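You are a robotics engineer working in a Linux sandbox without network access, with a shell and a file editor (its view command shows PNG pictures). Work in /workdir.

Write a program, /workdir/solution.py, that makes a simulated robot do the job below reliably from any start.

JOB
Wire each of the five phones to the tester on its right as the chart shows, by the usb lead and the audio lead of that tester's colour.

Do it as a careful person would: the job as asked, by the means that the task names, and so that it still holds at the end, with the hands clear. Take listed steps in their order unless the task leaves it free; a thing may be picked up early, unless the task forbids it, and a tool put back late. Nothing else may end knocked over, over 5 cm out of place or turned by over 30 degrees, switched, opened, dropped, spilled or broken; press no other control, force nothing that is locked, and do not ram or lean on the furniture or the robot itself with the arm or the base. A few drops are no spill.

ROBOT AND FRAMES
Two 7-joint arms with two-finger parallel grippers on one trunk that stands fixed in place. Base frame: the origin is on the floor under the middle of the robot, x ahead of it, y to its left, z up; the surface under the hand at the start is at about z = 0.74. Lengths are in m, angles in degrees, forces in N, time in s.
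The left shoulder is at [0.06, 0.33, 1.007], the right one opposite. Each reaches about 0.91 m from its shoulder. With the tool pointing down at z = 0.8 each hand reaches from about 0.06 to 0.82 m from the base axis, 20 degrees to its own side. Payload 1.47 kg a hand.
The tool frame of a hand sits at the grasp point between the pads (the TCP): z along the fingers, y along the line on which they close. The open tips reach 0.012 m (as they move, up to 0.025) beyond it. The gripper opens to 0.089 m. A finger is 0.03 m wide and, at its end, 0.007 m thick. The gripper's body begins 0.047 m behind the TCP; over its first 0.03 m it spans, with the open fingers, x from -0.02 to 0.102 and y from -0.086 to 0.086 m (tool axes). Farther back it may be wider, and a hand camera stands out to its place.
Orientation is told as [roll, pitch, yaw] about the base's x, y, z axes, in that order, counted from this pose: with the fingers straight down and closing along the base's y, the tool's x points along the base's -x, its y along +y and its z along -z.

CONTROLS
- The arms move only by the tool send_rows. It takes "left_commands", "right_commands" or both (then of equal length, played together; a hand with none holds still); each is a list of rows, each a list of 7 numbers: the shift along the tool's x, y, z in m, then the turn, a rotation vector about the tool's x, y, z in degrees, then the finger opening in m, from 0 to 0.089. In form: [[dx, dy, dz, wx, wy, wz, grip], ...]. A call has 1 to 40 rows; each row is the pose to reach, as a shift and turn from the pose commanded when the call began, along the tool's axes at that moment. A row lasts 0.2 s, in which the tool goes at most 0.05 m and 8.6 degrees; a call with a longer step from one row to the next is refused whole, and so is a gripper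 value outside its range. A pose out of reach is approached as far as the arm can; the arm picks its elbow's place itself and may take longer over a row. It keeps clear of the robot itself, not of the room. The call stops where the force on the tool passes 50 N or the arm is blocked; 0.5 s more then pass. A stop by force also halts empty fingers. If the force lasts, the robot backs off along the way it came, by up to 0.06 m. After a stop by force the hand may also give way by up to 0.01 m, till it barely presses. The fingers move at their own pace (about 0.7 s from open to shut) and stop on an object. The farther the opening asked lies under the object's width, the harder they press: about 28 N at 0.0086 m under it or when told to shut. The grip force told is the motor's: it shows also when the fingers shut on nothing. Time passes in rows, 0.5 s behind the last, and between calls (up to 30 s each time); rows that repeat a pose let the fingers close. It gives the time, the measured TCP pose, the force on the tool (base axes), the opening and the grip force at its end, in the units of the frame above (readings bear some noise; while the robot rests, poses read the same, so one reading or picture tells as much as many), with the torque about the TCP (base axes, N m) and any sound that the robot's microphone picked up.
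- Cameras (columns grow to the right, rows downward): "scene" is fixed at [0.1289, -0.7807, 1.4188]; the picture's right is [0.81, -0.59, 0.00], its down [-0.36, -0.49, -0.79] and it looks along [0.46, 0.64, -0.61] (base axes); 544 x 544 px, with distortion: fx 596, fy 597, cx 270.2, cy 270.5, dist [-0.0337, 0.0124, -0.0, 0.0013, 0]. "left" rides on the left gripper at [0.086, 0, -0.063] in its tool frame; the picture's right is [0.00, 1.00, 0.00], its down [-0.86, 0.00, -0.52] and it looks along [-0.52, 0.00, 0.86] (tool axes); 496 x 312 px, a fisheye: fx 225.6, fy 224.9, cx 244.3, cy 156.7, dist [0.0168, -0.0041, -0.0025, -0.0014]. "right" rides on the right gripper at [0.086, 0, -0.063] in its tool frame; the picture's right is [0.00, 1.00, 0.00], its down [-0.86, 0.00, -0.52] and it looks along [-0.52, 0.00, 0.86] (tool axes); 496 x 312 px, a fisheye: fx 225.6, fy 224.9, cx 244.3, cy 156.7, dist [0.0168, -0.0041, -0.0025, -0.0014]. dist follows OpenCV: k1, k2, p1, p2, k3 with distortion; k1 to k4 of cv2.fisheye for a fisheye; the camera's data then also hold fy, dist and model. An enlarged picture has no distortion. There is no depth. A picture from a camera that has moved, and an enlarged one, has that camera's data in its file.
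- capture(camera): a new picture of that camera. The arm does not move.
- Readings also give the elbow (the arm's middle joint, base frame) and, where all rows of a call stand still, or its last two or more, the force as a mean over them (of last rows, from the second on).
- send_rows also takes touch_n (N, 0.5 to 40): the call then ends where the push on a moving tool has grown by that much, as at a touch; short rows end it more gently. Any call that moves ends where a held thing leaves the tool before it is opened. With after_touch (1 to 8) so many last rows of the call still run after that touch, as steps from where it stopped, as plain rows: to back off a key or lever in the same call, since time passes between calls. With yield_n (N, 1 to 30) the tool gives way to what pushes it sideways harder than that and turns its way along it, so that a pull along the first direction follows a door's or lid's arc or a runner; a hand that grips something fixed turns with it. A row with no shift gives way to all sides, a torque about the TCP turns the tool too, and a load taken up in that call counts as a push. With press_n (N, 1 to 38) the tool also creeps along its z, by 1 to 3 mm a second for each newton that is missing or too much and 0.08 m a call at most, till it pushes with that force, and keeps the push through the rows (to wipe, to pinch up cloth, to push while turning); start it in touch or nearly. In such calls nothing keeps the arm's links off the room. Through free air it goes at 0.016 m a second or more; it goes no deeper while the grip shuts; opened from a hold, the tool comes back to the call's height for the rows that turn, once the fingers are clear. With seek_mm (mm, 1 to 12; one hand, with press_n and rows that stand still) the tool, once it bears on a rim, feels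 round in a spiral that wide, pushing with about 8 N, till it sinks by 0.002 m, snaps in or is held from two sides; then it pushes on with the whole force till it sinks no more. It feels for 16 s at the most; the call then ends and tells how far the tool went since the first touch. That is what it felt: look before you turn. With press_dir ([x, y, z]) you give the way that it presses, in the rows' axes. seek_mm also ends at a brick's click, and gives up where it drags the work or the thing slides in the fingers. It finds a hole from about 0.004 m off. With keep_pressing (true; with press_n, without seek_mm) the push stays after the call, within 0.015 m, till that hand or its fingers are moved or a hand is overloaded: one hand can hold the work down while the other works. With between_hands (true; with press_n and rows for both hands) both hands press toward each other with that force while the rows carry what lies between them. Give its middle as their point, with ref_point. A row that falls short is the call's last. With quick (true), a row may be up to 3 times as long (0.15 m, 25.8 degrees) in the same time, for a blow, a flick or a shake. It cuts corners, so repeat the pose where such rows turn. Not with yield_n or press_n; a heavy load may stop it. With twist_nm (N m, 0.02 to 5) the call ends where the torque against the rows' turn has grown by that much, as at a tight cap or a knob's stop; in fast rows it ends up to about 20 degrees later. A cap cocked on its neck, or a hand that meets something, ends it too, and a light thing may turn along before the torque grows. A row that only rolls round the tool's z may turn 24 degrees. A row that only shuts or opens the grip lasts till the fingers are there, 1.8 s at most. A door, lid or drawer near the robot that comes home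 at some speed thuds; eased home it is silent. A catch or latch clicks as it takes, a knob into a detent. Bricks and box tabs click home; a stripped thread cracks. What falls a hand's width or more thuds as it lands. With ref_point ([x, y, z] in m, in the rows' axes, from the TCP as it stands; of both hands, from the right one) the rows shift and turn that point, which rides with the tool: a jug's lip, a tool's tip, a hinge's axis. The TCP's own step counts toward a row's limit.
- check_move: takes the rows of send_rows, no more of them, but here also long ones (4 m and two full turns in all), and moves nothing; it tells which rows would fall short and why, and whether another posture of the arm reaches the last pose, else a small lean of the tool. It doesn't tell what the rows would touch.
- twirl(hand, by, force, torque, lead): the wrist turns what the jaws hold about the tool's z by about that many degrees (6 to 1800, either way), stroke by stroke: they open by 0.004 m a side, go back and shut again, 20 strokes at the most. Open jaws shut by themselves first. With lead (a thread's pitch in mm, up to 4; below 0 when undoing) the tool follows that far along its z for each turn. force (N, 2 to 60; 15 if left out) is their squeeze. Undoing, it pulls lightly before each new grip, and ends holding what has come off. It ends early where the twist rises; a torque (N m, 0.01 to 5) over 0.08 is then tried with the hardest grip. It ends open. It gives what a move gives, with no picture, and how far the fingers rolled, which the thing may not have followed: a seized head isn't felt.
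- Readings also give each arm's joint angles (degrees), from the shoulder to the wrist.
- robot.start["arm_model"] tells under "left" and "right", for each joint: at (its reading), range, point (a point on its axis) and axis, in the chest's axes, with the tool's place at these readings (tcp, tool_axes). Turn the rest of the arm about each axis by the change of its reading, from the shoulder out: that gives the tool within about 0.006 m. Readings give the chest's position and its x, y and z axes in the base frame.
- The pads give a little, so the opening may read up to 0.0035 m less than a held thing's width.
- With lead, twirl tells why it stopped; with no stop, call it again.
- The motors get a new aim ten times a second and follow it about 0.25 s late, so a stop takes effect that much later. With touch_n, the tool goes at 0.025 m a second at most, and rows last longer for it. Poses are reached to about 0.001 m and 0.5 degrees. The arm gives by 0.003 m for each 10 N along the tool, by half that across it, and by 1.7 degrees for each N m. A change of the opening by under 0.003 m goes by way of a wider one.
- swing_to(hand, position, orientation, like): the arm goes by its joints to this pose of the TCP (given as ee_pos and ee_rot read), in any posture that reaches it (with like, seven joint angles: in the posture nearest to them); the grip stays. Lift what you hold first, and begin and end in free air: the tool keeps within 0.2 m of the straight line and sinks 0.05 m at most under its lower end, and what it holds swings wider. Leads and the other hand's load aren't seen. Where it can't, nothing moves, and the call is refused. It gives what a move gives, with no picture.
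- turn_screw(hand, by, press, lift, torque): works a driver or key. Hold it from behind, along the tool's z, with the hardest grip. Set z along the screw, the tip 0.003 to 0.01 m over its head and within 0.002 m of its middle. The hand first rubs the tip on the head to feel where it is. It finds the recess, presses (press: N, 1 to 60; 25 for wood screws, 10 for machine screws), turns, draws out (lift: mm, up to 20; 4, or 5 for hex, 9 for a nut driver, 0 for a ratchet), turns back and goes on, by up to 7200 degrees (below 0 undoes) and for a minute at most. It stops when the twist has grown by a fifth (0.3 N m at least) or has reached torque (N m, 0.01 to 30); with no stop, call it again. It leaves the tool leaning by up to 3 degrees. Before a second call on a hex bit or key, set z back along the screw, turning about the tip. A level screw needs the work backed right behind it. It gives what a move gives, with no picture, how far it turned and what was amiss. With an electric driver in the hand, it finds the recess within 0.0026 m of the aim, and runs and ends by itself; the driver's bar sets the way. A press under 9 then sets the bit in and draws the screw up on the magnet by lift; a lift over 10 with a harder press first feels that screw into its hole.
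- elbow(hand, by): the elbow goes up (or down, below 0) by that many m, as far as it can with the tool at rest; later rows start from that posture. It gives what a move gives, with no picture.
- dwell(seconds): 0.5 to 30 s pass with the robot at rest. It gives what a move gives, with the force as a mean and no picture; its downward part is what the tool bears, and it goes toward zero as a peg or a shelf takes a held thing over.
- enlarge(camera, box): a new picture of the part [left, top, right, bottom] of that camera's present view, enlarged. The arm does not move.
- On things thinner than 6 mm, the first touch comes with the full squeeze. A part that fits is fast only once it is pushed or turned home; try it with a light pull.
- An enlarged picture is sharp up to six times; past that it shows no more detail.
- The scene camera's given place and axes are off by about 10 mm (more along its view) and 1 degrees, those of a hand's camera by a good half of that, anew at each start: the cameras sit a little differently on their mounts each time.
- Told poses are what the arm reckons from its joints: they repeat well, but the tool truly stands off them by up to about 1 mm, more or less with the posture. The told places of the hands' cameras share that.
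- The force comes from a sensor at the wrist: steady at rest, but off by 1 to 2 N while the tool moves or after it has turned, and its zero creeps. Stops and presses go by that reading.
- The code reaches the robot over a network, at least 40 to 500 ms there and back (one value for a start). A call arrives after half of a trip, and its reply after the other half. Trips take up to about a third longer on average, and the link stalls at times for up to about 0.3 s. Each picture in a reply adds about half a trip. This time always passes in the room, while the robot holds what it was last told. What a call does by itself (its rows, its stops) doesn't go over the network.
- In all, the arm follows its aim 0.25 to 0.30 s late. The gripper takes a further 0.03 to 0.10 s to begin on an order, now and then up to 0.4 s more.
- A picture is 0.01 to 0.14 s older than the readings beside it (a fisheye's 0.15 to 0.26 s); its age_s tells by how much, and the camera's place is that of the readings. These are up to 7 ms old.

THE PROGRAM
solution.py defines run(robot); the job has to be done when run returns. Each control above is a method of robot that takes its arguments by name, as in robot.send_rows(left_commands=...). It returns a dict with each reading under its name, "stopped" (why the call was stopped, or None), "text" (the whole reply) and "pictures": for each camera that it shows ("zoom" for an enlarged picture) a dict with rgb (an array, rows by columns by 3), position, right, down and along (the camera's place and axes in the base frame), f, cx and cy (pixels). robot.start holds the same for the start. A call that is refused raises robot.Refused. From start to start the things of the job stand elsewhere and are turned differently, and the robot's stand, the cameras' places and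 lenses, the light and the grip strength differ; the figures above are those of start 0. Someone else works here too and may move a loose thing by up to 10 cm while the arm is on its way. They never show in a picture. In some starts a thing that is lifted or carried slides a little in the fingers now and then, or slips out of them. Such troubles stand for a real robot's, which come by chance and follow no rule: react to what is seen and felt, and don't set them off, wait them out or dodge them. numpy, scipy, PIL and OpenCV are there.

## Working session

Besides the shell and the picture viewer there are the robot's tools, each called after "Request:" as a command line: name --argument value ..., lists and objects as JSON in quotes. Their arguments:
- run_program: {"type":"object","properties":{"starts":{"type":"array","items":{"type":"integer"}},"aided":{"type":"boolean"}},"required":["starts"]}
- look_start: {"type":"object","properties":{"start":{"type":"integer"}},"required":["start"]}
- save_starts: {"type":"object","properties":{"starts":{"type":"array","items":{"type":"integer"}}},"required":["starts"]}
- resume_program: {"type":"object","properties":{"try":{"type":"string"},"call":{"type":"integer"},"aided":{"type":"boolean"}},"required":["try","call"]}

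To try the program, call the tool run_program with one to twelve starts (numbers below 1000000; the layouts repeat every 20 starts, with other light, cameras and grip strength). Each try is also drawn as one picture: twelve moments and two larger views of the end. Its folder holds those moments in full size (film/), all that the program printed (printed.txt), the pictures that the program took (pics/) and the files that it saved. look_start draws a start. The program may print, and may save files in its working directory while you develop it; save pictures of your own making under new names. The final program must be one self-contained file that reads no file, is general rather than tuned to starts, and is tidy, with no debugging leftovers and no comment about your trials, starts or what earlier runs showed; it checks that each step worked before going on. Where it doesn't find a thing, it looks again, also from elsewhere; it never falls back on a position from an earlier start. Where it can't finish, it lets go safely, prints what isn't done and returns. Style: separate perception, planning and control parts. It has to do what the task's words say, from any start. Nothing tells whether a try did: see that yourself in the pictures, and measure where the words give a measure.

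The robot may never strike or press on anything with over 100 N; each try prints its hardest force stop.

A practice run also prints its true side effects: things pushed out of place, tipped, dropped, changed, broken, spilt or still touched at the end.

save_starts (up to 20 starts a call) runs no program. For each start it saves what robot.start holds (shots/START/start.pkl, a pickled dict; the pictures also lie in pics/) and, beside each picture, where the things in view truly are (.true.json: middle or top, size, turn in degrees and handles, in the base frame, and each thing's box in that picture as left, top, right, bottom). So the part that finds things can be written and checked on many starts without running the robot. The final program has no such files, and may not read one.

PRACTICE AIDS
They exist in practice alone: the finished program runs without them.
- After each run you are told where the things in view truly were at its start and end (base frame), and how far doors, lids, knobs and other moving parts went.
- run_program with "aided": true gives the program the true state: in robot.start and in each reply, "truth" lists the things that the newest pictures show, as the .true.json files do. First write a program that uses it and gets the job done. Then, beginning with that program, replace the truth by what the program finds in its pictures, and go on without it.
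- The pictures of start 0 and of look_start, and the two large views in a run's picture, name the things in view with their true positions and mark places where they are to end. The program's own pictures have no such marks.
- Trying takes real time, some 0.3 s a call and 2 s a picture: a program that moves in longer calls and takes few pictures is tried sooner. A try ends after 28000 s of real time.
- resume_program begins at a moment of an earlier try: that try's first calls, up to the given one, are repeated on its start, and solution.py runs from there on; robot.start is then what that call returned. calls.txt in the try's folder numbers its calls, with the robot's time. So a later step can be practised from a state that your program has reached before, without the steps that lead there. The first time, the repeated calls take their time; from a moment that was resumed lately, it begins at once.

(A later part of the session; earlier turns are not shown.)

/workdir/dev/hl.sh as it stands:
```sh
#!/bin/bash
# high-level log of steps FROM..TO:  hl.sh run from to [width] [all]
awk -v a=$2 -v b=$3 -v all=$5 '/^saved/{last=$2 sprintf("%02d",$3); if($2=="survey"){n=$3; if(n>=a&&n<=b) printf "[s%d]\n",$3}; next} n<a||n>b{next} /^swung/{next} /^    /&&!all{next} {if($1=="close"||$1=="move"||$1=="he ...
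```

Request:
run_program --starts '[82,83,85,87,88,89,91,92,93,96,97,99]'

```text
start 82: the program ran to its end; ended at 1338 s after 692 calls; force stops 0; side effects: none; picture: runs/019_start82/film.png
truly, at the start (base frame, m): red charging lead middle [0.534, 0.177, 0.742]; red small usb plug middle [0.634, 0.188, 0.744], turned -96.0 degrees; red wide usb plug middle [0.629, 0.147, 0.744], turned -96.0 degrees; red audio lead middle [0.463, 0.251, 0.742]; red audio plug middle [0.566, 0.253, 0.744], turned -100.0 degrees; red audio plug middle [0.558, 0.212, 0.744], turned -100.0 degrees; yellow charging lead middle [0.525, 0.353, 0.742]; yellow small usb plug middle [0.624, 0.34, 0.744], turned -109.0 degrees; yellow wide usb plug middle [0.61, 0.301, 0.744], turned -109.0 degrees; yellow audio lead middle [0.477, -0.01, 0.743]; yellow audio plug middle [0.582, 0.014, 0.744], turned -85.0 degrees; yellow audio plug middle [0.574, -0.026, 0.744], turned -84.0 degrees; green charging lead middle [0.556, -0.164, 0.742]; green small usb plug middle [0.656, -0.154, 0.744], turned -96.0 degrees; green wide usb plug middle [0.651, -0.196, 0.744], turned -96.0 degrees; green audio lead middle [0.565, 0.052, 0.742]
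truly, at the end (base frame, m): red charging lead middle [0.594, 0.279, 0.759]; red small usb plug middle [0.689, 0.306, 0.776], turned -90.0 degrees; red wide usb plug middle [0.689, 0.247, 0.776], turned -90.0 degrees; red audio lead middle [0.597, 0.273, 0.758]; red audio plug middle [0.693, 0.332, 0.776], turned -90.0 degrees; red audio plug middle [0.693, 0.215, 0.776], turned -90.0 degrees; yellow charging lead middle [0.659, 0.071, 0.762]; yellow small usb plug middle [0.689, 0.148, 0.776], turned -90.0 degrees; yellow wide usb plug middle [0.689, 0.089, 0.776], turned -89.0 degrees; yellow audio lead middle [0.596, 0.116, 0.758]; yellow audio plug middle [0.693, 0.174, 0.776], turned -90.0 degrees; yellow audio plug middle [0.691, 0.057, 0.775], turned -91.0 degrees; green charging lead middle [0.594, -0.039, 0.759]; green small usb plug middle [0.689, -0.009, 0.776], turned -90.0 degrees; green wide usb plug middle [0.689, -0.068, 0.776], turned -90.0 degrees; green audio lead middle [0.598, -0.032, 0.758]
All plugs are seated.
wall 2510 cpu 152 moves 16 seeks 2 setbacks 3

start 83: the program ran to its end; ended at 1540 s after 745 calls; force stops 0; side effects: none; picture: runs/019_start83/film.png
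truly, at the start (base frame, m): red charging lead middle [0.355, 0.024, 0.742]; red small usb plug middle [0.441, 0.075, 0.744], turned -71.0 degrees; red wide usb plug middle [0.454, 0.035, 0.744], turned -71.0 degrees; red audio lead middle [0.406, 0.132, 0.742]; red audio plug middle [0.509, 0.141, 0.744], turned -97.0 degrees; red audio plug middle [0.504, 0.099, 0.744], turned -97.0 degrees; yellow charging lead middle [0.386, 0.235, 0.742]; yellow small usb plug middle [0.485, 0.248, 0.744], turned -94.0 degrees; yellow wide usb plug middle [0.482, 0.206, 0.744], turned -94.0 degrees; yellow audio lead middle [0.387, -0.118, 0.742]; yellow audio plug middle [0.486, -0.088, 0.744], turned -85.0 degrees; yellow audio plug middle [0.49, -0.13, 0.744], turned -85.0 degrees; green charging lead middle [0.326, -0.273, 0.742]; green small usb plug middle [0.42, -0.239, 0.744], turned -82.0 degrees; green wide usb plug middle [0.426, -0.28, 0.744], turned -82.0 degrees; green audio lead middle [0.362, -0.042, 0.742]
truly, at the end (base frame, m): red charging lead middle [0.444, 0.176, 0.76]; red small usb plug middle [0.539, 0.206, 0.776], turned -90.0 degrees; red wide usb plug middle [0.539, 0.147, 0.776], turned -90.0 degrees; red audio lead middle [0.449, 0.171, 0.757]; red audio plug middle [0.543, 0.232, 0.776], turned -90.0 degrees; red audio plug middle [0.543, 0.115, 0.776], turned -90.0 degrees; yellow charging lead middle [0.445, 0.028, 0.759]; yellow small usb plug middle [0.539, 0.048, 0.776], turned -90.0 degrees; yellow wide usb plug middle [0.539, -0.011, 0.776], turned -90.0 degrees; yellow audio lead middle [0.446, 0.017, 0.759]; yellow audio plug middle [0.543, 0.074, 0.776], turned -91.0 degrees; yellow audio plug middle [0.543, -0.043, 0.776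], turned -90.0 degrees; green charging lead middle [0.444, -0.139, 0.759]; green small usb plug middle [0.539, -0.109, 0.776], turned -90.0 degrees; green wide usb plug middle [0.539, -0.169, 0.776], turned -90.0 degrees; green audio lead middle [0.447, -0.142, 0.757]
All plugs are seated.
wall 2658 cpu 181 moves 18 seeks 0 setbacks 11

start 85: the program ran to its end; ended at 1169 s after 534 calls; force stops 0; side effects: none; picture: runs/019_start85/film.png
truly, at the start (base frame, m): red charging lead middle [0.462, 0.21, 0.742]; red small usb plug middle [0.562, 0.217, 0.744], turned -98.0 degrees; red wide usb plug middle [0.556, 0.175, 0.744], turned -98.0 degrees; red audio lead middle [0.537, 0.255, 0.742]; red audio plug middle [0.632, 0.287, 0.744], turned -76.0 degrees; red audio plug middle [0.642, 0.246, 0.744], turned -76.0 degrees; yellow charging lead middle [0.442, 0.355, 0.742]; yellow small usb plug middle [0.54, 0.375, 0.744], turned -91.0 degrees; yellow wide usb plug middle [0.539, 0.333, 0.744], turned -91.0 degrees; yellow audio lead middle [0.554, -0.026, 0.742]; yellow audio plug middle [0.642, 0.028, 0.744], turned -70.0 degrees; yellow audio plug middle [0.656, -0.012, 0.744], turned -70.0 degrees; green charging lead middle [0.531, -0.125, 0.743]; green small usb plug middle [0.626, -0.102, 0.744], turned -86.0 degrees; green wide usb plug middle [0.632, -0.143, 0.744], turned -89.0 degrees; green audio lead middle [0.559, 0.141, 0.742]
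truly, at the end (base frame, m): red charging lead middle [0.594, 0.33, 0.76]; red small usb plug middle [0.689, 0.356, 0.776], turned -90.0 degrees; red wide usb plug middle [0.689, 0.297, 0.776], turned -90.0 degrees; red audio lead middle [0.597, 0.331, 0.759]; red audio plug middle [0.693, 0.382, 0.776], turned -90.0 degrees; red audio plug middle [0.693, 0.265, 0.776], turned -90.0 degrees; yellow charging lead middle [0.593, 0.17, 0.759]; yellow small usb plug middle [0.689, 0.198, 0.776], turned -90.0 degrees; yellow wide usb plug middle [0.689, 0.139, 0.776], turned -90.0 degrees; yellow audio lead middle [0.596, 0.165, 0.761]; yellow audio plug middle [0.693, 0.224, 0.776], turned -90.0 degrees; yellow audio plug middle [0.693, 0.107, 0.776], turned -90.0 degrees; green charging lead middle [0.594, 0.01, 0.759]; green small usb plug middle [0.689, 0.04, 0.776], turned -90.0 degrees; green wide usb plug middle [0.689, -0.018, 0.776], turned -90.0 degrees; green audio lead middle [0.597, -0.002, 0.762]
All plugs are seated.
wall 2109 cpu 136 moves 11 seeks 0 setbacks 0

start 87: the program ran to its end; ended at 1312 s after 676 calls; force stops 0; side effects: none; picture: runs/019_start87/film.png
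truly, at the start (base frame, m): red charging lead middle [0.498, 0.104, 0.744]; red small usb plug middle [0.593, 0.139, 0.744], turned -79.0 degrees; red wide usb plug middle [0.596, 0.1, 0.744], turned -82.0 degrees; red audio lead middle [0.417, 0.194, 0.742]; red audio plug middle [0.519, 0.198, 0.744], turned -98.0 degrees; red audio plug middle [0.516, 0.163, 0.744], turned -98.0 degrees; yellow charging lead middle [0.473, 0.23, 0.743]; yellow small usb plug middle [0.556, 0.287, 0.744], turned -68.0 degrees; yellow wide usb plug middle [0.57, 0.247, 0.744], turned -69.0 degrees; yellow audio lead middle [0.503, -0.037, 0.742]; yellow audio plug middle [0.606, -0.033, 0.744], turned -100.0 degrees; yellow audio plug middle [0.599, -0.075, 0.744], turned -100.0 degrees; green charging lead middle [0.412, -0.214, 0.742]; green small usb plug middle [0.507, -0.184, 0.744], turned -84.0 degrees; green wide usb plug middle [0.511, -0.225, 0.744], turned -84.0 degrees; green audio lead middle [0.494, 0.08, 0.744]
truly, at the end (base frame, m): red charging lead middle [0.544, 0.224, 0.759]; red small usb plug middle [0.639, 0.256, 0.776], turned -90.0 degrees; red wide usb plug middle [0.639, 0.197, 0.776], turned -90.0 degrees; red audio lead middle [0.547, 0.225, 0.758]; red audio plug middle [0.643, 0.282, 0.776], turned -90.0 degrees; red audio plug middle [0.643, 0.165, 0.776], turned -90.0 degrees; yellow charging lead middle [0.544, 0.067, 0.76]; yellow small usb plug middle [0.639, 0.098, 0.776], turned -90.0 degrees; yellow wide usb plug middle [0.639, 0.039, 0.776], turned -90.0 degrees; yellow audio lead middle [0.547, 0.067, 0.758]; yellow audio plug middle [0.643, 0.124, 0.776], turned -90.0 degrees; yellow audio plug middle [0.643, 0.007, 0.776],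 turned -90.0 degrees; green charging lead middle [0.544, -0.086, 0.759]; green small usb plug middle [0.639, -0.06, 0.776], turned -90.0 degrees; green wide usb plug middle [0.639, -0.119, 0.776], turned -90.0 degrees; green audio lead middle [0.547, -0.085, 0.761]
All plugs are seated.
wall 2464 cpu 170 moves 14 seeks 1 setbacks 5

start 88: the program ran to its end; ended at 1230 s after 611 calls; force stops 0; side effects: none; picture: runs/019_start88/film.png
truly, at the start (base frame, m): red charging lead middle [0.525, 0.238, 0.742]; red small usb plug middle [0.625, 0.228, 0.744], turned -107.0 degrees; red wide usb plug middle [0.612, 0.188, 0.744], turned -107.0 degrees; red audio lead middle [0.535, 0.328, 0.742]; red audio plug middle [0.633, 0.358, 0.744], turned -85.0 degrees; red audio plug middle [0.637, 0.317, 0.744], turned -85.0 degrees; yellow charging lead middle [0.433, 0.334, 0.742]; yellow small usb plug middle [0.523, 0.379, 0.744], turned -76.0 degrees; yellow wide usb plug middle [0.533, 0.338, 0.744], turned -75.0 degrees; yellow audio lead middle [0.544, 0.043, 0.743]; yellow audio plug middle [0.649, 0.062, 0.744], turned -90.0 degrees; yellow audio plug middle [0.642, 0.027, 0.744], turned -87.0 degrees; green charging lead middle [0.543, -0.134, 0.742]; green small usb plug middle [0.637, -0.101, 0.744], turned -82.0 degrees; green wide usb plug middle [0.643, -0.142, 0.744], turned -82.0 degrees; green audio lead middle [0.476, 0.107, 0.742]
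truly, at the end (base frame, m): red charging lead middle [0.594, 0.319, 0.76]; red small usb plug middle [0.689, 0.356, 0.776], turned -90.0 degrees; red wide usb plug middle [0.689, 0.297, 0.776], turned -90.0 degrees; red audio lead middle [0.597, 0.319, 0.759]; red audio plug middle [0.693, 0.382, 0.776], turned -90.0 degrees; red audio plug middle [0.693, 0.265, 0.776], turned -90.0 degrees; yellow charging lead middle [0.594, 0.169, 0.759]; yellow small usb plug middle [0.689, 0.198, 0.776], turned -90.0 degrees; yellow wide usb plug middle [0.689, 0.139, 0.776], turned -90.0 degrees; yellow audio lead middle [0.597, 0.166, 0.758]; yellow audio plug middle [0.693, 0.224, 0.776], turned -90.0 degrees; yellow audio plug middle [0.693, 0.107, 0.776], turned -90.0 degrees; green charging lead middle [0.593, 0.01, 0.759]; green small usb plug middle [0.689, 0.04, 0.776], turned -90.0 degrees; green wide usb plug middle [0.689, -0.018, 0.776], turned -90.0 degrees; green audio lead middle [0.596, 0.008, 0.761]
All plugs are seated.
wall 2361 cpu 142 moves 14 seeks 0 setbacks 2

start 89: the program ran to its end; ended at 1742 s after 806 calls; force stops 0; side effects: none; picture: runs/019_start89/film.png
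truly, at the start (base frame, m): red charging lead middle [0.413, 0.153, 0.742]; red small usb plug middle [0.51, 0.174, 0.744], turned -90.0 degrees; red wide usb plug middle [0.511, 0.132, 0.744], turned -91.0 degrees; red audio lead middle [0.312, 0.147, 0.741]; red audio plug middle [0.419, 0.156, 0.744], turned -92.0 degrees; red audio plug middle [0.406, 0.117, 0.744], turned -94.0 degrees; yellow charging lead middle [0.456, 0.294, 0.742]; yellow small usb plug middle [0.546, 0.338, 0.744], turned -76.0 degrees; yellow wide usb plug middle [0.556, 0.297, 0.744], turned -76.0 degrees; yellow audio lead middle [0.408, 0.017, 0.742]; yellow audio plug middle [0.513, 0.0, 0.744], turned -109.0 degrees; yellow audio plug middle [0.493, -0.037, 0.744], turned -109.0 degrees; green charging lead middle [0.39, -0.205, 0.743]; green small usb plug middle [0.46, -0.133, 0.744], turned -55.0 degrees; green wide usb plug middle [0.483, -0.168, 0.745], turned -59.0 degrees; green audio lead middle [0.398, 0.063, 0.743]
truly, at the end (base frame, m): red charging lead middle [0.495, 0.284, 0.763]; red small usb plug middle [0.589, 0.306, 0.777], turned -91.0 degrees; red wide usb plug middle [0.589, 0.247, 0.776], turned -90.0 degrees; red audio lead middle [0.561, 0.255, 0.763]; red audio plug middle [0.593, 0.215, 0.776], turned -90.0 degrees; red audio plug middle [0.593, 0.332, 0.776], turned -91.0 degrees; yellow charging lead middle [0.494, 0.123, 0.758]; yellow small usb plug middle [0.589, 0.148, 0.776], turned -90.0 degrees; yellow wide usb plug middle [0.589, 0.089, 0.776], turned -90.0 degrees; yellow audio lead middle [0.499, 0.117, 0.754]; yellow audio plug middle [0.593, 0.174, 0.776], turned -90.0 degrees; yellow audio plug middle [0.593, 0.057, 0.776], turned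 -90.0 degrees; green charging lead middle [0.494, -0.034, 0.76]; green small usb plug middle [0.589, -0.01, 0.776], turned -90.0 degrees; green wide usb plug middle [0.589, -0.069, 0.776], turned -90.0 degrees; green audio lead middle [0.496, -0.041, 0.761]
All plugs are seated.
wall 2933 cpu 199 moves 25 seeks 1 setbacks 3

start 91: the program ran to its end; ended at 2056 s after 925 calls; force stops 1, the hardest at 53 N; side effects: none; picture: runs/019_start91/film.png
truly, at the start (base frame, m): red charging lead middle [0.327, 0.141, 0.743]; red small usb plug middle [0.418, 0.187, 0.744], turned -72.0 degrees; red wide usb plug middle [0.424, 0.149, 0.744], turned -75.0 degrees; red audio lead middle [0.405, 0.246, 0.742]; red audio plug middle [0.498, 0.291, 0.744], turned -76.0 degrees; red audio plug middle [0.508, 0.25, 0.744], turned -76.0 degrees; yellow charging lead middle [0.312, 0.372, 0.742]; yellow small usb plug middle [0.405, 0.335, 0.744], turned -124.0 degrees; yellow wide usb plug middle [0.381, 0.301, 0.744], turned -124.0 degrees; yellow audio lead middle [0.374, 0.018, 0.742]; yellow audio plug middle [0.477, 0.006, 0.744], turned -109.0 degrees; yellow audio plug middle [0.463, -0.034, 0.744], turned -109.0 degrees; green charging lead middle [0.312, -0.15, 0.744]; green small usb plug middle [0.409, -0.146, 0.744], turned -98.0 degrees; green wide usb plug middle [0.409, -0.182, 0.745], turned -100.0 degrees; green audio lead middle [0.401, 0.141, 0.742]
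truly, at the end (base frame, m): red charging lead middle [0.445, 0.263, 0.761]; red small usb plug middle [0.539, 0.306, 0.776], turned -89.0 degrees; red wide usb plug middle [0.538, 0.247, 0.777], turned -89.0 degrees; red audio lead middle [0.513, 0.301, 0.809]; red audio plug middle [0.543, 0.332, 0.776], turned -90.0 degrees; red audio plug middle [0.543, 0.215, 0.776], turned 16.0 degrees; yellow charging lead middle [0.461, 0.096, 0.763]; yellow small usb plug middle [0.539, 0.148, 0.776], turned -90.0 degrees; yellow wide usb plug middle [0.539, 0.089, 0.777], turned -90.0 degrees; yellow audio lead middle [0.463, 0.083, 0.762]; yellow audio plug middle [0.543, 0.174, 0.776], turned -90.0 degrees; yellow audio plug middle [0.542, 0.057, 0.776], turned -90.0 degrees; green charging lead middle [0.445, -0.034, 0.755]; green small usb plug middle [0.539, -0.01, 0.776], turned -90.0 degrees; green wide usb plug middle [0.539, -0.069, 0.776], turned -90.0 degrees; green audio lead middle [0.446, -0.042, 0.76]
All plugs are seated.
wall 3338 cpu 218 moves 26 seeks 1 setbacks 18

start 92: the program ran to its end; ended at 1765 s after 872 calls; force stops 0; side effects: none; picture: runs/019_start92/film.png
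truly, at the start (base frame, m): red charging lead middle [0.534, 0.235, 0.745]; red small usb plug middle [0.633, 0.234, 0.744], turned -104.0 degrees; red wide usb plug middle [0.623, 0.193, 0.744], turned -104.0 degrees; red audio lead middle [0.46, 0.241, 0.742]; red audio plug middle [0.545, 0.3, 0.744], turned -67.0 degrees; red audio plug middle [0.56, 0.264, 0.744], turned -67.0 degrees; yellow charging lead middle [0.504, 0.317, 0.743]; yellow small usb plug middle [0.574, 0.389, 0.744], turned -57.0 degrees; yellow wide usb plug middle [0.596, 0.353, 0.744], turned -58.0 degrees; yellow audio lead middle [0.554, 0.03, 0.742]; yellow audio plug middle [0.651, 0.064, 0.744], turned -83.0 degrees; yellow audio plug middle [0.657, 0.023, 0.744], turned -83.0 degrees; green charging lead middle [0.541, -0.12, 0.742]; green small usb plug middle [0.638, -0.097, 0.744], turned -88.0 degrees; green wide usb plug middle [0.64, -0.139, 0.744], turned -88.0 degrees; green audio lead middle [0.503, 0.163, 0.742]
truly, at the end (base frame, m): red charging lead middle [0.594, 0.323, 0.761]; red small usb plug middle [0.689, 0.356, 0.776], turned -90.0 degrees; red wide usb plug middle [0.689, 0.297, 0.776], turned -90.0 degrees; red audio lead middle [0.596, 0.325, 0.758]; red audio plug middle [0.693, 0.382, 0.776], turned -90.0 degrees; red audio plug middle [0.693, 0.265, 0.776], turned -90.0 degrees; yellow charging lead middle [0.594, 0.169, 0.758]; yellow small usb plug middle [0.689, 0.198, 0.776], turned -90.0 degrees; yellow wide usb plug middle [0.689, 0.139, 0.776], turned -90.0 degrees; yellow audio lead middle [0.596, 0.168, 0.76]; yellow audio plug middle [0.693, 0.224, 0.776], turned -90.0 degrees; yellow audio plug middle [0.693, 0.107, 0.776], turned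 -90.0 degrees; green charging lead middle [0.594, 0.01, 0.761]; green small usb plug middle [0.689, 0.04, 0.776], turned -90.0 degrees; green wide usb plug middle [0.689, -0.018, 0.776], turned -90.0 degrees; green audio lead middle [0.596, 0.009, 0.759]
Not done: purple usb lead into the phone.
wall 3025 cpu 244 moves 18 seeks 1 setbacks 14

start 93: the program ran to its end; ended at 1372 s after 612 calls; force stops 0; side effects: none; picture: runs/019_start93/film.png
truly, at the start (base frame, m): red charging lead middle [0.505, 0.273, 0.742]; red small usb plug middle [0.605, 0.285, 0.744], turned -95.0 degrees; red wide usb plug middle [0.601, 0.243, 0.744], turned -95.0 degrees; red audio lead middle [0.526, 0.342, 0.742]; red audio plug middle [0.628, 0.356, 0.744], turned -94.0 degrees; red audio plug middle [0.625, 0.314, 0.744], turned -94.0 degrees; yellow charging lead middle [0.533, 0.43, 0.742]; yellow small usb plug middle [0.633, 0.434, 0.744], turned -100.0 degrees; yellow wide usb plug middle [0.625, 0.393, 0.744], turned -100.0 degrees; yellow audio lead middle [0.498, 0.106, 0.742]; yellow audio plug middle [0.601, 0.117, 0.744], turned -96.0 degrees; yellow audio plug middle [0.597, 0.075, 0.744], turned -96.0 degrees; green charging lead middle [0.536, -0.042, 0.743]; green small usb plug middle [0.638, -0.052, 0.744], turned -102.0 degrees; green wide usb plug middle [0.622, -0.087, 0.744], turned -106.0 degrees; green audio lead middle [0.477, 0.165, 0.742]
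truly, at the end (base frame, m): red charging lead middle [0.594, 0.379, 0.761]; red small usb plug middle [0.689, 0.406, 0.776], turned -90.0 degrees; red wide usb plug middle [0.689, 0.347, 0.776], turned -90.0 degrees; red audio lead middle [0.597, 0.372, 0.76]; red audio plug middle [0.693, 0.432, 0.776], turned -90.0 degrees; red audio plug middle [0.693, 0.315, 0.776], turned -90.0 degrees; yellow charging lead middle [0.596, 0.228, 0.761]; yellow small usb plug middle [0.689, 0.248, 0.776], turned -90.0 degrees; yellow wide usb plug middle [0.689, 0.189, 0.776], turned -90.0 degrees; yellow audio lead middle [0.597, 0.216, 0.758]; yellow audio plug middle [0.693, 0.274, 0.776], turned -90.0 degrees; yellow audio plug middle [0.693, 0.157, 0.776], turned -90.0 degrees; green charging lead middle [0.594, 0.059, 0.759]; green small usb plug middle [0.689, 0.09, 0.776], turned -90.0 degrees; green wide usb plug middle [0.689, 0.031, 0.776], turned -90.0 degrees; green audio lead middle [0.596, 0.057, 0.761]
All plugs are seated.
wall 2331 cpu 136 moves 14 seeks 0 setbacks 1

start 96: the program ran to its end; ended at 1533 s after 690 calls; force stops 0; side effects: none; picture: runs/019_start96/film.png
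truly, at the start (base frame, m): red charging lead middle [0.396, 0.128, 0.742]; red small usb plug middle [0.496, 0.129, 0.744], turned -102.0 degrees; red wide usb plug middle [0.487, 0.088, 0.744], turned -102.0 degrees; red audio lead middle [0.347, 0.245, 0.742]; red audio plug middle [0.443, 0.208, 0.744], turned -123.0 degrees; red audio plug middle [0.421, 0.173, 0.744], turned -123.0 degrees; yellow charging lead middle [0.371, 0.316, 0.742]; yellow small usb plug middle [0.469, 0.3, 0.744], turned -111.0 degrees; yellow wide usb plug middle [0.454, 0.261, 0.744], turned -111.0 degrees; yellow audio lead middle [0.343, -0.017, 0.743]; yellow audio plug middle [0.446, -0.032, 0.744], turned -109.0 degrees; yellow audio plug middle [0.431, -0.07, 0.744], turned -110.0 degrees; green charging lead middle [0.365, -0.196, 0.743]; green small usb plug middle [0.463, -0.204, 0.744], turned -104.0 degrees; green wide usb plug middle [0.455, -0.241, 0.744], turned -108.0 degrees; green audio lead middle [0.369, 0.018, 0.742]
truly, at the end (base frame, m): red charging lead middle [0.443, 0.225, 0.76]; red small usb plug middle [0.539, 0.256, 0.776], turned -90.0 degrees; red wide usb plug middle [0.539, 0.197, 0.776], turned -90.0 degrees; red audio lead middle [0.447, 0.224, 0.758]; red audio plug middle [0.543, 0.282, 0.776], turned -90.0 degrees; red audio plug middle [0.543, 0.165, 0.776], turned -90.0 degrees; yellow charging lead middle [0.447, 0.064, 0.758]; yellow small usb plug middle [0.539, 0.098, 0.776], turned -90.0 degrees; yellow wide usb plug middle [0.539, 0.04, 0.776], turned -90.0 degrees; yellow audio lead middle [0.453, 0.068, 0.758]; yellow audio plug middle [0.543, 0.124, 0.776], turned -90.0 degrees; yellow audio plug middle [0.543, 0.007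, 0.776], turned -90.0 degrees; green charging lead middle [0.443, -0.086, 0.759]; green small usb plug middle [0.539, -0.06, 0.776], turned -90.0 degrees; green wide usb plug middle [0.538, -0.119, 0.776], turned -90.0 degrees; green audio lead middle [0.447, -0.095, 0.759]
All plugs are seated.
wall 3109 cpu 163 moves 14 seeks 1 setbacks 6

start 97: the program ran to its end; ended at 1282 s after 562 calls; force stops 0; side effects: none; picture: runs/019_start97/film.png
truly, at the start (base frame, m): red charging lead middle [0.381, 0.21, 0.742]; red small usb plug middle [0.478, 0.184, 0.744], turned -117.0 degrees; red wide usb plug middle [0.458, 0.146, 0.744], turned -117.0 degrees; red audio lead middle [0.447, 0.216, 0.745]; red audio plug middle [0.549, 0.222, 0.744], turned -99.0 degrees; red audio plug middle [0.542, 0.18, 0.744], turned -99.0 degrees; yellow charging lead middle [0.393, 0.304, 0.742]; yellow small usb plug middle [0.484, 0.346, 0.744], turned -78.0 degrees; yellow wide usb plug middle [0.493, 0.304, 0.744], turned -78.0 degrees; yellow audio lead middle [0.416, -0.033, 0.742]; yellow audio plug middle [0.507, 0.016, 0.744], turned -73.0 degrees; yellow audio plug middle [0.519, -0.024, 0.744], turned -73.0 degrees; green charging lead middle [0.371, -0.154, 0.742]; green small usb plug middle [0.47, -0.144, 0.744], turned -96.0 degrees; green wide usb plug middle [0.465, -0.186, 0.744], turned -96.0 degrees; green audio lead middle [0.448, 0.106, 0.742]
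truly, at the end (base frame, m): red charging lead middle [0.494, 0.276, 0.76]; red small usb plug middle [0.589, 0.306, 0.776], turned -90.0 degrees; red wide usb plug middle [0.589, 0.247, 0.776], turned -90.0 degrees; red audio lead middle [0.497, 0.272, 0.761]; red audio plug middle [0.593, 0.332, 0.776], turned -90.0 degrees; red audio plug middle [0.593, 0.215, 0.776], turned -90.0 degrees; yellow charging lead middle [0.494, 0.119, 0.759]; yellow small usb plug middle [0.589, 0.148, 0.776], turned -90.0 degrees; yellow wide usb plug middle [0.589, 0.089, 0.776], turned -90.0 degrees; yellow audio lead middle [0.496, 0.117, 0.761]; yellow audio plug middle [0.593, 0.174, 0.776], turned -90.0 degrees; yellow audio plug middle [0.593, 0.057, 0.776], turned -90.0 degrees; green charging lead middle [0.493, -0.037, 0.76]; green small usb plug middle [0.589, -0.009, 0.776], turned -90.0 degrees; green wide usb plug middle [0.589, -0.068, 0.776], turned -90.0 degrees; green audio lead middle [0.498, -0.054, 0.759]
All plugs are seated.
wall 2241 cpu 129 moves 10 seeks 0 setbacks 2

start 99: the program ran to its end; ended at 1187 s after 579 calls; force stops 0; side effects: none; picture: runs/019_start99/film.png
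truly, at the start (base frame, m): red charging lead middle [0.559, 0.168, 0.742]; red small usb plug middle [0.659, 0.175, 0.744], turned -98.0 degrees; red wide usb plug middle [0.652, 0.134, 0.744], turned -98.0 degrees; red audio lead middle [0.57, 0.265, 0.742]; red audio plug middle [0.656, 0.325, 0.744], turned -90.0 degrees; red audio plug middle [0.656, 0.283, 0.744], turned -90.0 degrees; yellow charging lead middle [0.461, 0.287, 0.742]; yellow small usb plug middle [0.553, 0.325, 0.744], turned -79.0 degrees; yellow wide usb plug middle [0.56, 0.284, 0.744], turned -79.0 degrees; yellow audio lead middle [0.55, -0.038, 0.742]; yellow audio plug middle [0.648, -0.005, 0.744], turned -83.0 degrees; yellow audio plug middle [0.653, -0.046, 0.744], turned -83.0 degrees; green charging lead middle [0.467, -0.135, 0.742]; green small usb plug middle [0.567, -0.131, 0.744], turned -100.0 degrees; green wide usb plug middle [0.559, -0.173, 0.744], turned -100.0 degrees; green audio lead middle [0.542, 0.061, 0.742]
truly, at the end (base frame, m): red charging lead middle [0.594, 0.278, 0.76]; red small usb plug middle [0.689, 0.306, 0.776], turned -90.0 degrees; red wide usb plug middle [0.689, 0.247, 0.776], turned -90.0 degrees; red audio lead middle [0.602, 0.255, 0.76]; red audio plug middle [0.693, 0.332, 0.776], turned -90.0 degrees; red audio plug middle [0.693, 0.215, 0.776], turned -90.0 degrees; yellow charging lead middle [0.594, 0.118, 0.758]; yellow small usb plug middle [0.689, 0.148, 0.776], turned -90.0 degrees; yellow wide usb plug middle [0.689, 0.089, 0.776], turned -90.0 degrees; yellow audio lead middle [0.596, 0.117, 0.761]; yellow audio plug middle [0.693, 0.174, 0.776], turned -90.0 degrees; yellow audio plug middle [0.693, 0.057, 0.776],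 turned -90.0 degrees; green charging lead middle [0.594, -0.042, 0.76]; green small usb plug middle [0.689, -0.01, 0.776], turned -90.0 degrees; green wide usb plug middle [0.689, -0.069, 0.776], turned -90.0 degrees; green audio lead middle [0.596, -0.042, 0.758]
All plugs are seated.
wall 2173 cpu 126 moves 11 seeks 1 setbacks 3
```

```bash
cd /workdir && cp -r src src_v6 && python3 dev/an.py '019_*'
```

```text
== 019_start82: [s1 8 yup/lr] rap/lr rat/l~1 rap/l rup/lr rut/l~1 rup/l~4 [s8 11 yup/l] [s9 -15 yut/l p-1 PUSH-F[-1.1]] [s10 11 gap/lr] yap/lr yap/l [s13 -19 yat/l p14 !HIGH] [s14 -17 yat/r p17 DROOP6 PUSH-F[-4.6]] [s15 10 bup/rr] gap/lr gat/r gap/l~13 [s19 8 gup/rr] [s20 10 bap/rr] pap/rr bat/r bap/r put/r pap/rr [s26 -0 pup/rc !MISS] pup/rc pup/r pat/r pap/rb [s31 -18 pap/r p-2 DROOP8 PUSH-F[-11.7] SEEK-F[-1.7] PUSH-F[-4.8] PUSH-F[-7.3] !NOTIN] [s32 -16 pap/r DROOP9 PUSH-F[-12.4] SEEK-T[-0.5]] [s33 14 bup/rr] [s34 9 bup/r] but/r~-18 [s36 9 gup/rr] gup/r [s38 -20 gut/r GAPS yellow small 0.3 wide 0.1 audio 0.3 audio 2.3 PUSH-F[-2.8]]
== 019_start83: put/r pup/r [s3 11 yut/lP] rat/l rap/l~-11 rup/lr rup/l~0 rut/l~0 [s9 10 gap/rr] yap/rr yap/l yat/r~-2 yut/r yup/lc [s15 -10 yup/l p3 !CAUGHT] [s16 -15 yup/l p2 !MISS] [s17 -11 yup/l p2 !MISS] [s18 -6 yup/lc !MISS] yup/lc [s20 -19 yup/l p-6 !MISS] [s21 -0 yup/lc !GONE] yup/r~0 [s23 9 bup/rr] gap/rr gat/r gap/r [s27 11 gup/lr] gut/r gup/r bap/rr pap/rr pap/r pat/r~9 bap/rr bat/r bap/r bup/rr but/r~5 [s39 -19 bup/r !GONE] [s40 -15 bup/r !GONE] [s41 -12 bup/r !GONE] [s42 -8 bup/lb !HIGH] [s43 -6 bup/lc !MISS] bup/lc bup/r
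== 019_start85: [s1 16 bat/rP] [s2 10 pup/rr] pup/r put/r~-16 pap/rr [s6 9 pap/rr] pat/r pap/rb pap/r [s10 17 yut/lP] [s11 10 rap/l] rat/l rup/lr rup/l rut/l [s16 14 gat/lP] yut/l yup/l [s19 15 bup/rr] yap/lr yat/l~-4 yap/l gup/rr gut/r gup/l bup/r but/r gat/r gap/l bap/r bat/r
== 019_start87: [s1 17 bap/rr] pup/rr pup/r put/r pap/rr pap/r pat/rb [s8 -19 pat/r p3 !HIGH] pat/r~3 gup/rr bup/rr but/r~-16 bup/r bap/rr bap/r [s16 -18 bat/r p-1 DROOP-10 PUSH-F[-12.9] SEEK-F[-5.0]] [s17 10 yap/rr] gup/rr gut/r [s20 -20 gup/r !HIGH] [s21 -20 gup/l !HIGH] [s22 -16 gup/r !HIGH] gup/l [s24 15 gap/lr] yap/rr yap/l yat/l~1 [s28 16 yup/lr] [s29 8 rap/lr] rat/l rap/l yut/l yup/l~0 [s34 15 rup/lr] rut/l~0 [s36 -18 rup/l p0 !MISS] rup/l gap/r [s39 -18 gat/r p-11 GAPS green small -0.2 wide 1.3 audio 0.5 audio -0.5 PUSH-F[0.6]]
== 019_start88: bap/rr pup/r put/r pap/rr pat/r~0 pap/r~2 [s7 9 yup/lr] rat/l rap/l [s10 8 rup/lr] rut/l [s12 -18 rup/l p18 !HIGH] rup/l~9 [s14 24 gup/rr !MISS] [s15 26 bap/rr] [s16 16 gup/rP] [s17 8 bup/rr] yap/lr bup/r but/r~0 gup/l gut/r [s23 10 bap/rr] bat/r~-4 bap/r~5 [s26 16 gap/lr] [s27 10 yup/rr] gat/r gap/l yap/lr yap/l yat/l [s33 10 yup/l DROOP6] yut/lb yut/l
== 019_start89: [s1 18 bat/rP] [s2 21 bap/rr] put/r pup/rb pup/r [s6 8 pap/rr !MISS] [s7 12 pap/rr] pap/r [s9 -18 pat/r p0 DROOP6] [s10 17 gup/rr] [s11 10 bap/rr] bap/r bat/r bup/rr [s15 8 bup/rr] but/r bup/r [s18 21 gap/rr] [s19 14 yap/lr] gup/rr gut/r gup/r gap/rr gat/r [s25 -20 gap/l p-7 !HIGH] [s26 -18 gap/r p-6 DROOP5] [s27 31 rup/lr !MISS] [s28 27 rup/lr] [s29 20 rup/rr] [s30 9 yap/lr] yat/l yap/l yup/lr rup/lr [s35 10 yup/lr] yut/l yup/l [s38 12 rup/lr] [s39 13 rap/l p-0] rup/lr rat/lb [s42 -20 rat/l p0 PUSH-F[-12.3] SEEK-F[-1.8]] [s43 15 rut/l p5] rup/lc rup/lb [s46 -20 rup/l DROOP5 GAPS red small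 0.3 wide -1.9 audio 0.6 audio 2.6 PUSH-F[-2.9] GAPS red audio 2.3 PUSH-F[-2.0]]
== 019_start91: [s1 9 yup/lr !MISS] [s2 12 bap/rr] pup/r put/r pap/rr [s6 9 pap/rr] pap/r~5 pat/r~0 [s9 9 gup/rr] bup/rr bup/r but/r~0 bap/rr bap/r [s15 -20 bat/r DROOP10] [s16 10 yap/rr] gup/rr gut/r~-12 gup/r [s20 16 gap/lr !MISS] [s21 16 rup/lr] gap/lr gap/l gat/r yap/rr yap/l~0 [s27 -17 yat/l p4 !HIGH] [s28 -18 yat/r p-18 !HIGH] [s29 -14 yat/r p-2 !HIGH] [s30 -10 yat/r p-18 !HIGH] yat/lb yat/l~0 [s33 24 rup/lr] [s34 13 rap/lr !SLIP] yup/lb yup/l [s37 -20 yut/l !CAUGHT] [s38 -17 yut/r p0 !HIGH] [s39 -14 yut/l p-10 !HIGH] [s40 -16 yut/r p-10 !HIGH] [s41 -13 yut/l p-10 !HIGH] [s42 -6 yut/lc !CAUGHT] [s43 -10 yut/lb !MISS] [s44 -10 yut/r p0 DROOP6 PUSH-F[-1.2] GAPS yellow wide None GAPS yellow wide None GAPS yellow wide None !plug has slipped] yut/lb [s46 -20 yut/l DROOP10 PUSH-F[1.9]] [s47 10 rup/lr] rup/l rut/l [s50 5 rap/lr !CAUGHT] [s51 10 rat/lb] [s52 7 rap/lr !GONE] [s53 10 rap/lb !MISS] [s54 11 rap/lr] [s55 10 rat/l PUSH-F[-10.1] SEEK-F[-3.7]] [s56 -18 rap/l p6 GAPS yellow small 1.9 wide -0.1 audio 0.3 audio 1.1 PUSH-F[-1.1]]
== 019_start92: [s1 16 bap/rr] pup/rr pap/rr [s4 8 pat/r] pap/r~1 [s6 8 pup/rr] [s7 2 pup/r p-18 !HIGH] [s8 2 put/r !GONE] [s9 5 pup/r p-18 !HIGH] [s10 6 put/r !GONE] [s11 9 pup/r p-18 !HIGH] [s12 9 put/r p3] pup/rb [s14 -18 pup/r p0 !SIDE] [s15 -15 pup/r p0 !SIDE] [s16 -13 pup/r !SIDE] [s17 -8 pup/r p0 !SIDE] pup/rb [s19 12 gup/rr] bap/r bat/r bup/rr [s23 14 yap/lP] gat/r gap/l [s26 20 yup/lr] rap/lr [s28 13 rat/l PUSH-F[-1.1]] rap/l rup/lr yup/l [s32 -19 yut/l p0 DROOP5] yap/lr [s34 1 yat/l !GONE] yap/l~0 yat/l~-3 [s37 9 rup/lr] [s38 15 rup/lr] rut/l~4 [s40 -18 rup/l p-7 !MISS] rup/l~-3 [s42 24 gup/rr] but/r~-11 [s44 -18 bup/r p0 !HIGH] [s45 -14 bup/r p-5 !HIGH]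 [s46 -11 bup/r p-14 DROOP25 PUSH-F[-14.2] SEEK-F[-10.4] !NOTIN] bup/rb bup/r [s49 3 gup/l p-5 DROOP6] gut/lc gut/r [s52 NONE] [s53 NONE] [s54 NONE GAPS purple small None wide -0.1 audio 0.1 audio 0.1 GAPS purple small None GAPS purple small None]
== 019_start93: [s1 9 yut/lP] rat/l~1 rap/l rup/lr rup/l~-4 rut/l~0 [s7 10 gap/lP] yap/lr yap/l yat/l~0 yut/l yup/lc yup/l~-17 [s14 18 bap/rr] pup/rr pup/r put/r pap/rr [s19 3 pat/r p-15 !MISS] pap/r pat/r~-8 [s22 17 gup/rr] [s23 8 bap/rr] bat/r~0 bap/r bup/lr bup/rr but/r bup/r gup/rr [s31 9 gup/lr] gut/l gup/l gat/r gap/l
== 019_start96: [s1 9 yup/lr] rat/l~0 rap/l [s4 10 bat/rP] pup/r put/r pap/rr [s8 5 pat/r !GONE] pap/r pat/rb pat/r~0 [s12 12 gup/rr] bup/rr [s14 9 bup/rr] but/r bup/r [s17 11 yap/lr] gap/rr gap/r gat/r gup/rr gut/r gup/r~4 bap/r bat/r [s26 16 yap/lr] [s27 13 yup/rr] rup/lr rut/l rup/l [s31 8 yap/rr] yap/l [s33 -17 yat/r p-18 !CAUGHT] [s34 -14 yat/r p-18 !MISS] yat/r~-3 yup/l [s37 -18 yut/r p4 !SIDE] [s38 -20 yut/l p-15 !HIGH] [s39 -14 yut/l p-1 DROOP20 PUSH-F[-11.8] SEEK-F[-11.2] !NOTIN] [s40 -14 yut/r p17 PUSH-F[1.3]]
== 019_start97: [s1 8 gup/rP] but/r~10 bup/r [s4 9 bap/rr] [s5 8 pup/rr] pap/r pat/r pup/r put/r [s10 9 bat/r p0] [s11 -18 bap/r p-8 !HIGH] bap/l~-17 [s13 10 yap/rr] gap/lr gat/r gap/l [s17 11 rup/lr] yup/lr rap/lr yup/l yut/l rap/l rat/l rup/lr rut/l rup/l~0 [s27 7 yap/rr !SLIP] yap/l yat/r gup/r gut/r
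== 019_start99: yup/lr rat/l rap/l rup/lr rup/l~4 rut/l~-5 [s7 9 bat/rP] put/r pup/rb pup/r pap/rr pat/r pap/r [s14 14 gup/lr] but/r [s16 -0 bap/rr !CAUGHT] bup/r bap/r bat/r [s20 14 gap/rr] yup/l [s22 -18 yut/l p9 !HIGH] yut/l~10 yap/rr yap/lr yap/l~-3 yat/l gap/l [s29 -20 gat/r DROOP12 PUSH-F[-12.4] SEEK-T[-0.8]] gup/lr [s31 14 gut/r p6] [s32 -9 gup/r p-18 !MISS] gup/l~-16
```

```bash
cd /workdir && grep "^gaps" runs/019_start82/log.txt runs/019_start89/log.txt runs/019_start91/log.txt | sed 's/np.float64//g' | cut -c9-150; dev/hl.sh 019_start82 12 14 130 1 | grep -v "^offers\|^leads\|280.0"; python3 dev/sv.py 019:82 @0.16,0.2 8-15 019:89 @0.25,0.2 37-46 019:91 25-36
```

```text
_start82/log.txt:gaps red [('small', (0.0)), ('wide', (-0.2)), ('audio', (-0.2)), ('audio', (-0.2))]
_start82/log.txt:gaps yellow [('small', (0.3)), ('wide', (0.1)), ('audio', (0.3)), ('audio', (2.3))]
_start82/log.txt:gaps yellow [('audio', (1.0))]
_start82/log.txt:gaps green [('small', (-0.3)), ('wide', (-0.3)), ('audio', (0.4)), ('audio', (0.1))]
_start82/log.txt:gaps blue [('small', (-0.3)), ('wide', (-0.5)), ('audio', (-0.1)), ('audio', (-0.6))]
_start82/log.txt:gaps purple [('small', (0.4)), ('wide', (0.2)), ('audio', (0.4)), ('audio', (0.1))]
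_start89/log.txt:gaps red [('small', (0.3)), ('wide', (-1.9)), ('audio', (0.6)), ('audio', (2.6))]
_start89/log.txt:gaps red [('audio', (2.3))]
_start89/log.txt:gaps red [('audio', (-9.1))]
_start89/log.txt:gaps yellow [('small', (0.3)), ('wide', (0.4)), ('audio', (0.6)), ('audio', (0.1))]
_start89/log.txt:gaps green [('small', (0.3)), ('wide', (0.3)), ('audio', (0.7)), ('audio', (-0.3))]
_start89/log.txt:gaps blue [('small', (-0.4)), ('wide', (-0.6)), ('audio', (-0.5)), ('audio', (-1.0))]
_start89/log.txt:gaps purple [('small', (-0.4)), ('wide', (-0.6)), ('audio', (-0.4)), ('audio', (-0.9))]
_start91/log.txt:gaps yellow [('wide', None)]
_start91/log.txt:gaps yellow [('wide', None)]
_start91/log.txt:gaps yellow [('wide', None)]
_start91/log.txt:gaps red [('small', (0.4)), ('wide', (0.9)), ('audio', (0.6)), ('audio', (0.1))]
_start91/log.txt:gaps yellow [('small', (1.9)), ('wide', (-0.1)), ('audio', (0.3)), ('audio', (1.1))]
_start91/log.txt:gaps yellow [('small', (0.3))]
_start91/log.txt:gaps green [('small', (0.1)), ('wide', (-0.1)), ('audio', (-0.2)), ('audio', (-0.5))]
_start91/log.txt:gaps blue [('small', (0.1)), ('wide', (-0.1)), ('audio', (-0.2)), ('audio', (-0.5))]
_start91/log.txt:gaps purple [('small', (-0.5)), ('wide', (-0.6)), ('audio', (-0.5)), ('audio', (-0.7))]
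[s12]
    l 440.5 8 [-105.2 218.3 75.0 0.0 0.0 -12.2] err [0.1 -0.4 -0.0 0.0 -0.1 -0.0] F [-0.1  0.2  0.7] w 60.1 [ -14   29   35  105  
close12 close yap/l was (-98.7,216.9) -12 [('(-98.4,217.0)', -12, '22.9x9.4 m0.12')]
grasp open 18.5 None [-12.   0.] 
    l 443.0 8 [-104.8 218.4 8.0 0.0 0.0 -12.1] err [-0.5 0.0 -0.1 0.0 0.0 -0.0] F [-0.4  0.6  0.5] w 18.5 [ -12   36   31  106  -2
    l 445.2 7 [-104.8 218.4 -4.0 0.0 0.0 -12.1] err [-0.3 0.3 2.6 0.0 0.0 -0.0] F [ 0.1 -0.1  0.3] w 18.5 [ -11   37   30  106  -2
    l 446.4 2 [-105.2 218.7 -1.4 0.0 0.0 -12.1] err [0.0 0.0 0.0 0.0 0.0 0.0] F [ 0.2 -0.3 -0.3] w 9.7 [ -11   37   30  106  -26  
    l 447.4 2 [-105.2 218.7 7.0 0.0 0.0 -12.1] err [-0.2 -0.3 -0.1 0.0 0.0 0.0] F [ 0.2  0.2 -0.6] w 9.7 [ -12   36   31  106  -26
    l 451.9 12 [-64.4 216.4 30.6 0.0 0.0 0.0] err [-0.0 -0.3 -0.3 -0.1 0.1 -0.2] F [ 0.3 -0.5  0.4] w 9.7 [  -8   40   29   95  -2
fit (-0.0,-0.6) yaw -0.5 23.0x9.8 m0.16
held07 held reach [18.4 0.0 5.2] plug [-0.0 -0.3 0.0] droop 0.5 mouth [0.0 0.4 0.2]
    l 456.9 20 [-11.4 217.1 30.6 0.0 0.0 0.0] err [-6.6 -0.1 0.2 -0.1 0.2 0.3] F [-1.2 -0.3 -0.8] w 9.7 [  -5   48   27   80  -24 
push True [0.4 -0.1 0.2 -0.1 0.2 0.3]
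    l 457.7 1 [-18.0 217.0 30.8 -0.1 0.2 0.3] err [0.0 0.1 0.0 -0.1 0.0 -0.1] F [-1.5 -1.8 -0.4] w 9.7 [  -6   48   28   80  -24  
    l 459.4 4 [-18.0 217.0 75.0 -0.1 0.2 0.3] err [1.1 0.7 0.6 0.3 -0.3 -0.1] F [-0.2 -0.1  0. ] w 14.5 [  -6   45   28   78  -22 
[s13]
    l 470.4 9 [-89.5 130.9 75.0 0.0 0.0 -12.2] err [-0.5 0.6 -0.0 0.0 0.0 -0.2] F [ 0.2  0.2 -0.2] w 59.6 [ -22   55   65   90  -5
    r 470.4 9 [-282.3 -377.0 300.0 0.0 0.0 -20.0] err [-0.0 -0.2 -0.1 -0.2 0.0 -0.1] F [0.1 0.6 0.6] w 88.8 [-118   44  128  119  
close13 close yat/l was (-82.6,129.4) -12 [('(-82.6,130.7)', -9, '22.6x9.8 m0.27')]
grasp open 18.8 0.003 [-9.  0.] PART 14
    l 472.3 5 [-86.9 145.6 50.0 0.0 0.0 -9.3] err [0.6 -0.2 -0.7 0.0 0.1 0.0] F [-0.4  0.5 -0.2] w 0.0 [ -23   56   63   91  -53  
    l 474.5 8 [-86.9 145.6 10.1 0.0 0.0 -9.3] err [0.2 0.1 -0.4 0.1 0.0 0.0] F [0.3 0.2 0.2] w 0.0 [ -22   59   60   92  -56   64 
    l 475.7 3 [-89.2 131.7 10.1 0.0 0.0 -9.3] err [-0.0 0.2 -0.1 0.1 0.0 0.0] F [ 0.  -0.4 -0.3] w 0.0 [ -20   59   59   91  -55  
    l 477.0 2 [-89.2 131.7 10.1 0.0 0.0 -9.3] err [0.1 0.2 -0.1 0.1 0.0 0.0] F [ 0.  -0.4 -0.4] w 18.9 [ -20   59   59   91  -55  
    l 478.6 4 [-89.2 131.7 3.0 0.0 0.0 -9.3] err [0.2 -0.7 3.2 0.0 0.0 -0.1] F [-0.3  0.3  1.4] w 18.9 [ -19   59   59   91  -56  
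SETBACK yat/l the fingers did not get down to the table
    l 479.8 3 [-89.0 131.1 75.0 0.0 0.0 -9.4] err [0.5 0.4 0.1 0.1 0.0 0.1] F [-0.2  0.2  0.1] w 18.9 [ -21   53   63   89  -50   
[s14]
    r 489.7 13 [-78.5 122.1 75.0 0.0 -10.0 -17.5] err [-0.8 0.3 0.1 0.1 0.0 0.1] F [0.  0.5 0.5] w 60.1 [  12   58   48   66  -52 
    l 489.7 13 [-281.0 463.4 300.0 0.0 0.0 20.0] err [0.5 0.2 -0.3 -0.2 0.0 -0.2] F [0.1 0.  0.2] w 88.8 [-116   46  127  119  -35
close14 close yat/r was (-72.4,120.2) -18 [('(-71.8,120.3)', -16, '22.7x9.4 m0.23')]
grasp open 18.5 0.003 [-16. -10.] PART 17
    r 491.6 5 [-73.4 138.4 50.0 0.0 -10.0 -16.3] err [-0.1 -0.3 -0.0 0.1 0.1 -0.4] F [0.  0.4 0.7] w 0.0 [  16   63   46   61  -53
    r 493.9 8 [-73.4 138.4 12.7 0.0 -10.0 -16.3] err [-0.2 0.1 0.1 0.1 0.1 -0.3] F [-0.4 -0.1  0. ] w 0.0 [  15   66   47   61  -5
    r 495.3 4 [-78.2 122.1 12.7 0.0 -10.0 -16.3] err [-0.3 0.0 0.5 0.1 0.1 -0.3] F [ 0.4  0.3 -0.2] w 0.0 [  12   64   47   68  -5
    r 496.5 2 [-78.2 122.1 12.7 0.0 -10.0 -16.3] err [-0.1 0.0 0.5 0.1 0.1 -0.3] F [ 0.5  0.4 -0.2] w 18.9 [  12   64   47   68  -
    r 497.9 4 [-78.2 122.1 5.6 0.0 -10.0 -16.3] err [-0.2 0.1 0.5 0.1 0.1 -0.3] F [0.1 0.1 0.2] w 18.9 [  12   64   47   68  -56  
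    r 499.1 2 [-78.2 122.1 5.6 0.0 -10.0 -16.3] err [-0.2 0.2 0.5 0.1 0.1 -0.3] F [-0.2 -0.2  0.1] w 9.7 [  12   64   47   68  -56
    r 500.6 3 [-73.4 138.4 9.6 0.0 -10.0 -16.3] err [-0.1 -0.4 -0.1 0.1 0.1 -0.3] F [ 0.  -0.1  0.1] w 9.7 [  15   66   46   61  -
    r 504.9 11 [-81.7 99.6 38.1 0.0 -10.0 0.0] err [0.2 -0.4 0.1 0.1 0.3 -0.3] F [0.2 0.2 0.2] w 9.7 [   4   58   51   77  -56   6
fit (2.1,-1.0) yaw -0.7 20.6x9.8 m0.28
held08 held reach [18.3 0.0 -2.3] plug [1.9 -0.6 0.1] droop 6.5 mouth [0.0 0.4 -0.1]
    r 510.4 24 [-13.3 100.6 35.7 0.0 -16.5 0.0] err [-11.6 1.3 0.5 -0.2 0.0 0.5] F [-0.5  0.6  0.3] w 9.7 [   8   63   48   68  -6
push False [-4.6 1.3 0.5 -0.2 0.0 0.5]
    r 511.2 1 [-26.3 101.9 36.1 -0.2 -16.5 0.5] err [1.3 -0.9 -0.1 0.1 0.0 -0.1] F [ 2.1  1.3 -0.2] w 9.7 [   7   63   48   68  -6
    r 512.4 3 [-28.3 100.6 35.7 0.0 -16.5 0.0] err [0.8 -1.2 -0.3 -0.1 -0.1 -0.1] F [ 0.1 -0.1  0.1] w 12.4 [   7   62   48   69  
    r 513.6 2 [-28.3 100.6 35.7 0.0 -16.5 0.0] err [0.5 -0.7 -0.4 0.4 -0.2 -0.2] F [-0.7  0.8  0.1] w 9.7 [   7   62   48   70  -6
    r 515.8 8 [-13.3 100.6 35.7 0.0 -16.5 0.0] err [-11.8 0.8 -1.0 0.5 0.2 0.0] F [-0.1  1.6 -0.1] w 9.7 [   7   63   48   68  -61
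push True [-4.8 0.8 -1.0 0.5 0.2 0.0]
    r 516.6 1 [-25.0 101.3 34.7 0.5 -16.3 0.0] err [-0.1 -0.5 0.2 -0.1 -0.3 -0.3] F [-0.7  2.6  0. ] w 9.7 [   7   62   47   69  -
    r 518.2 4 [-25.0 101.3 75.0 0.5 -16.3 0.0] err [0.1 -1.5 1.4 -0.2 -0.7 -0.3] F [ 0.  -0.1 -0.3] w 14.5 [   7   59   49   69  -
```

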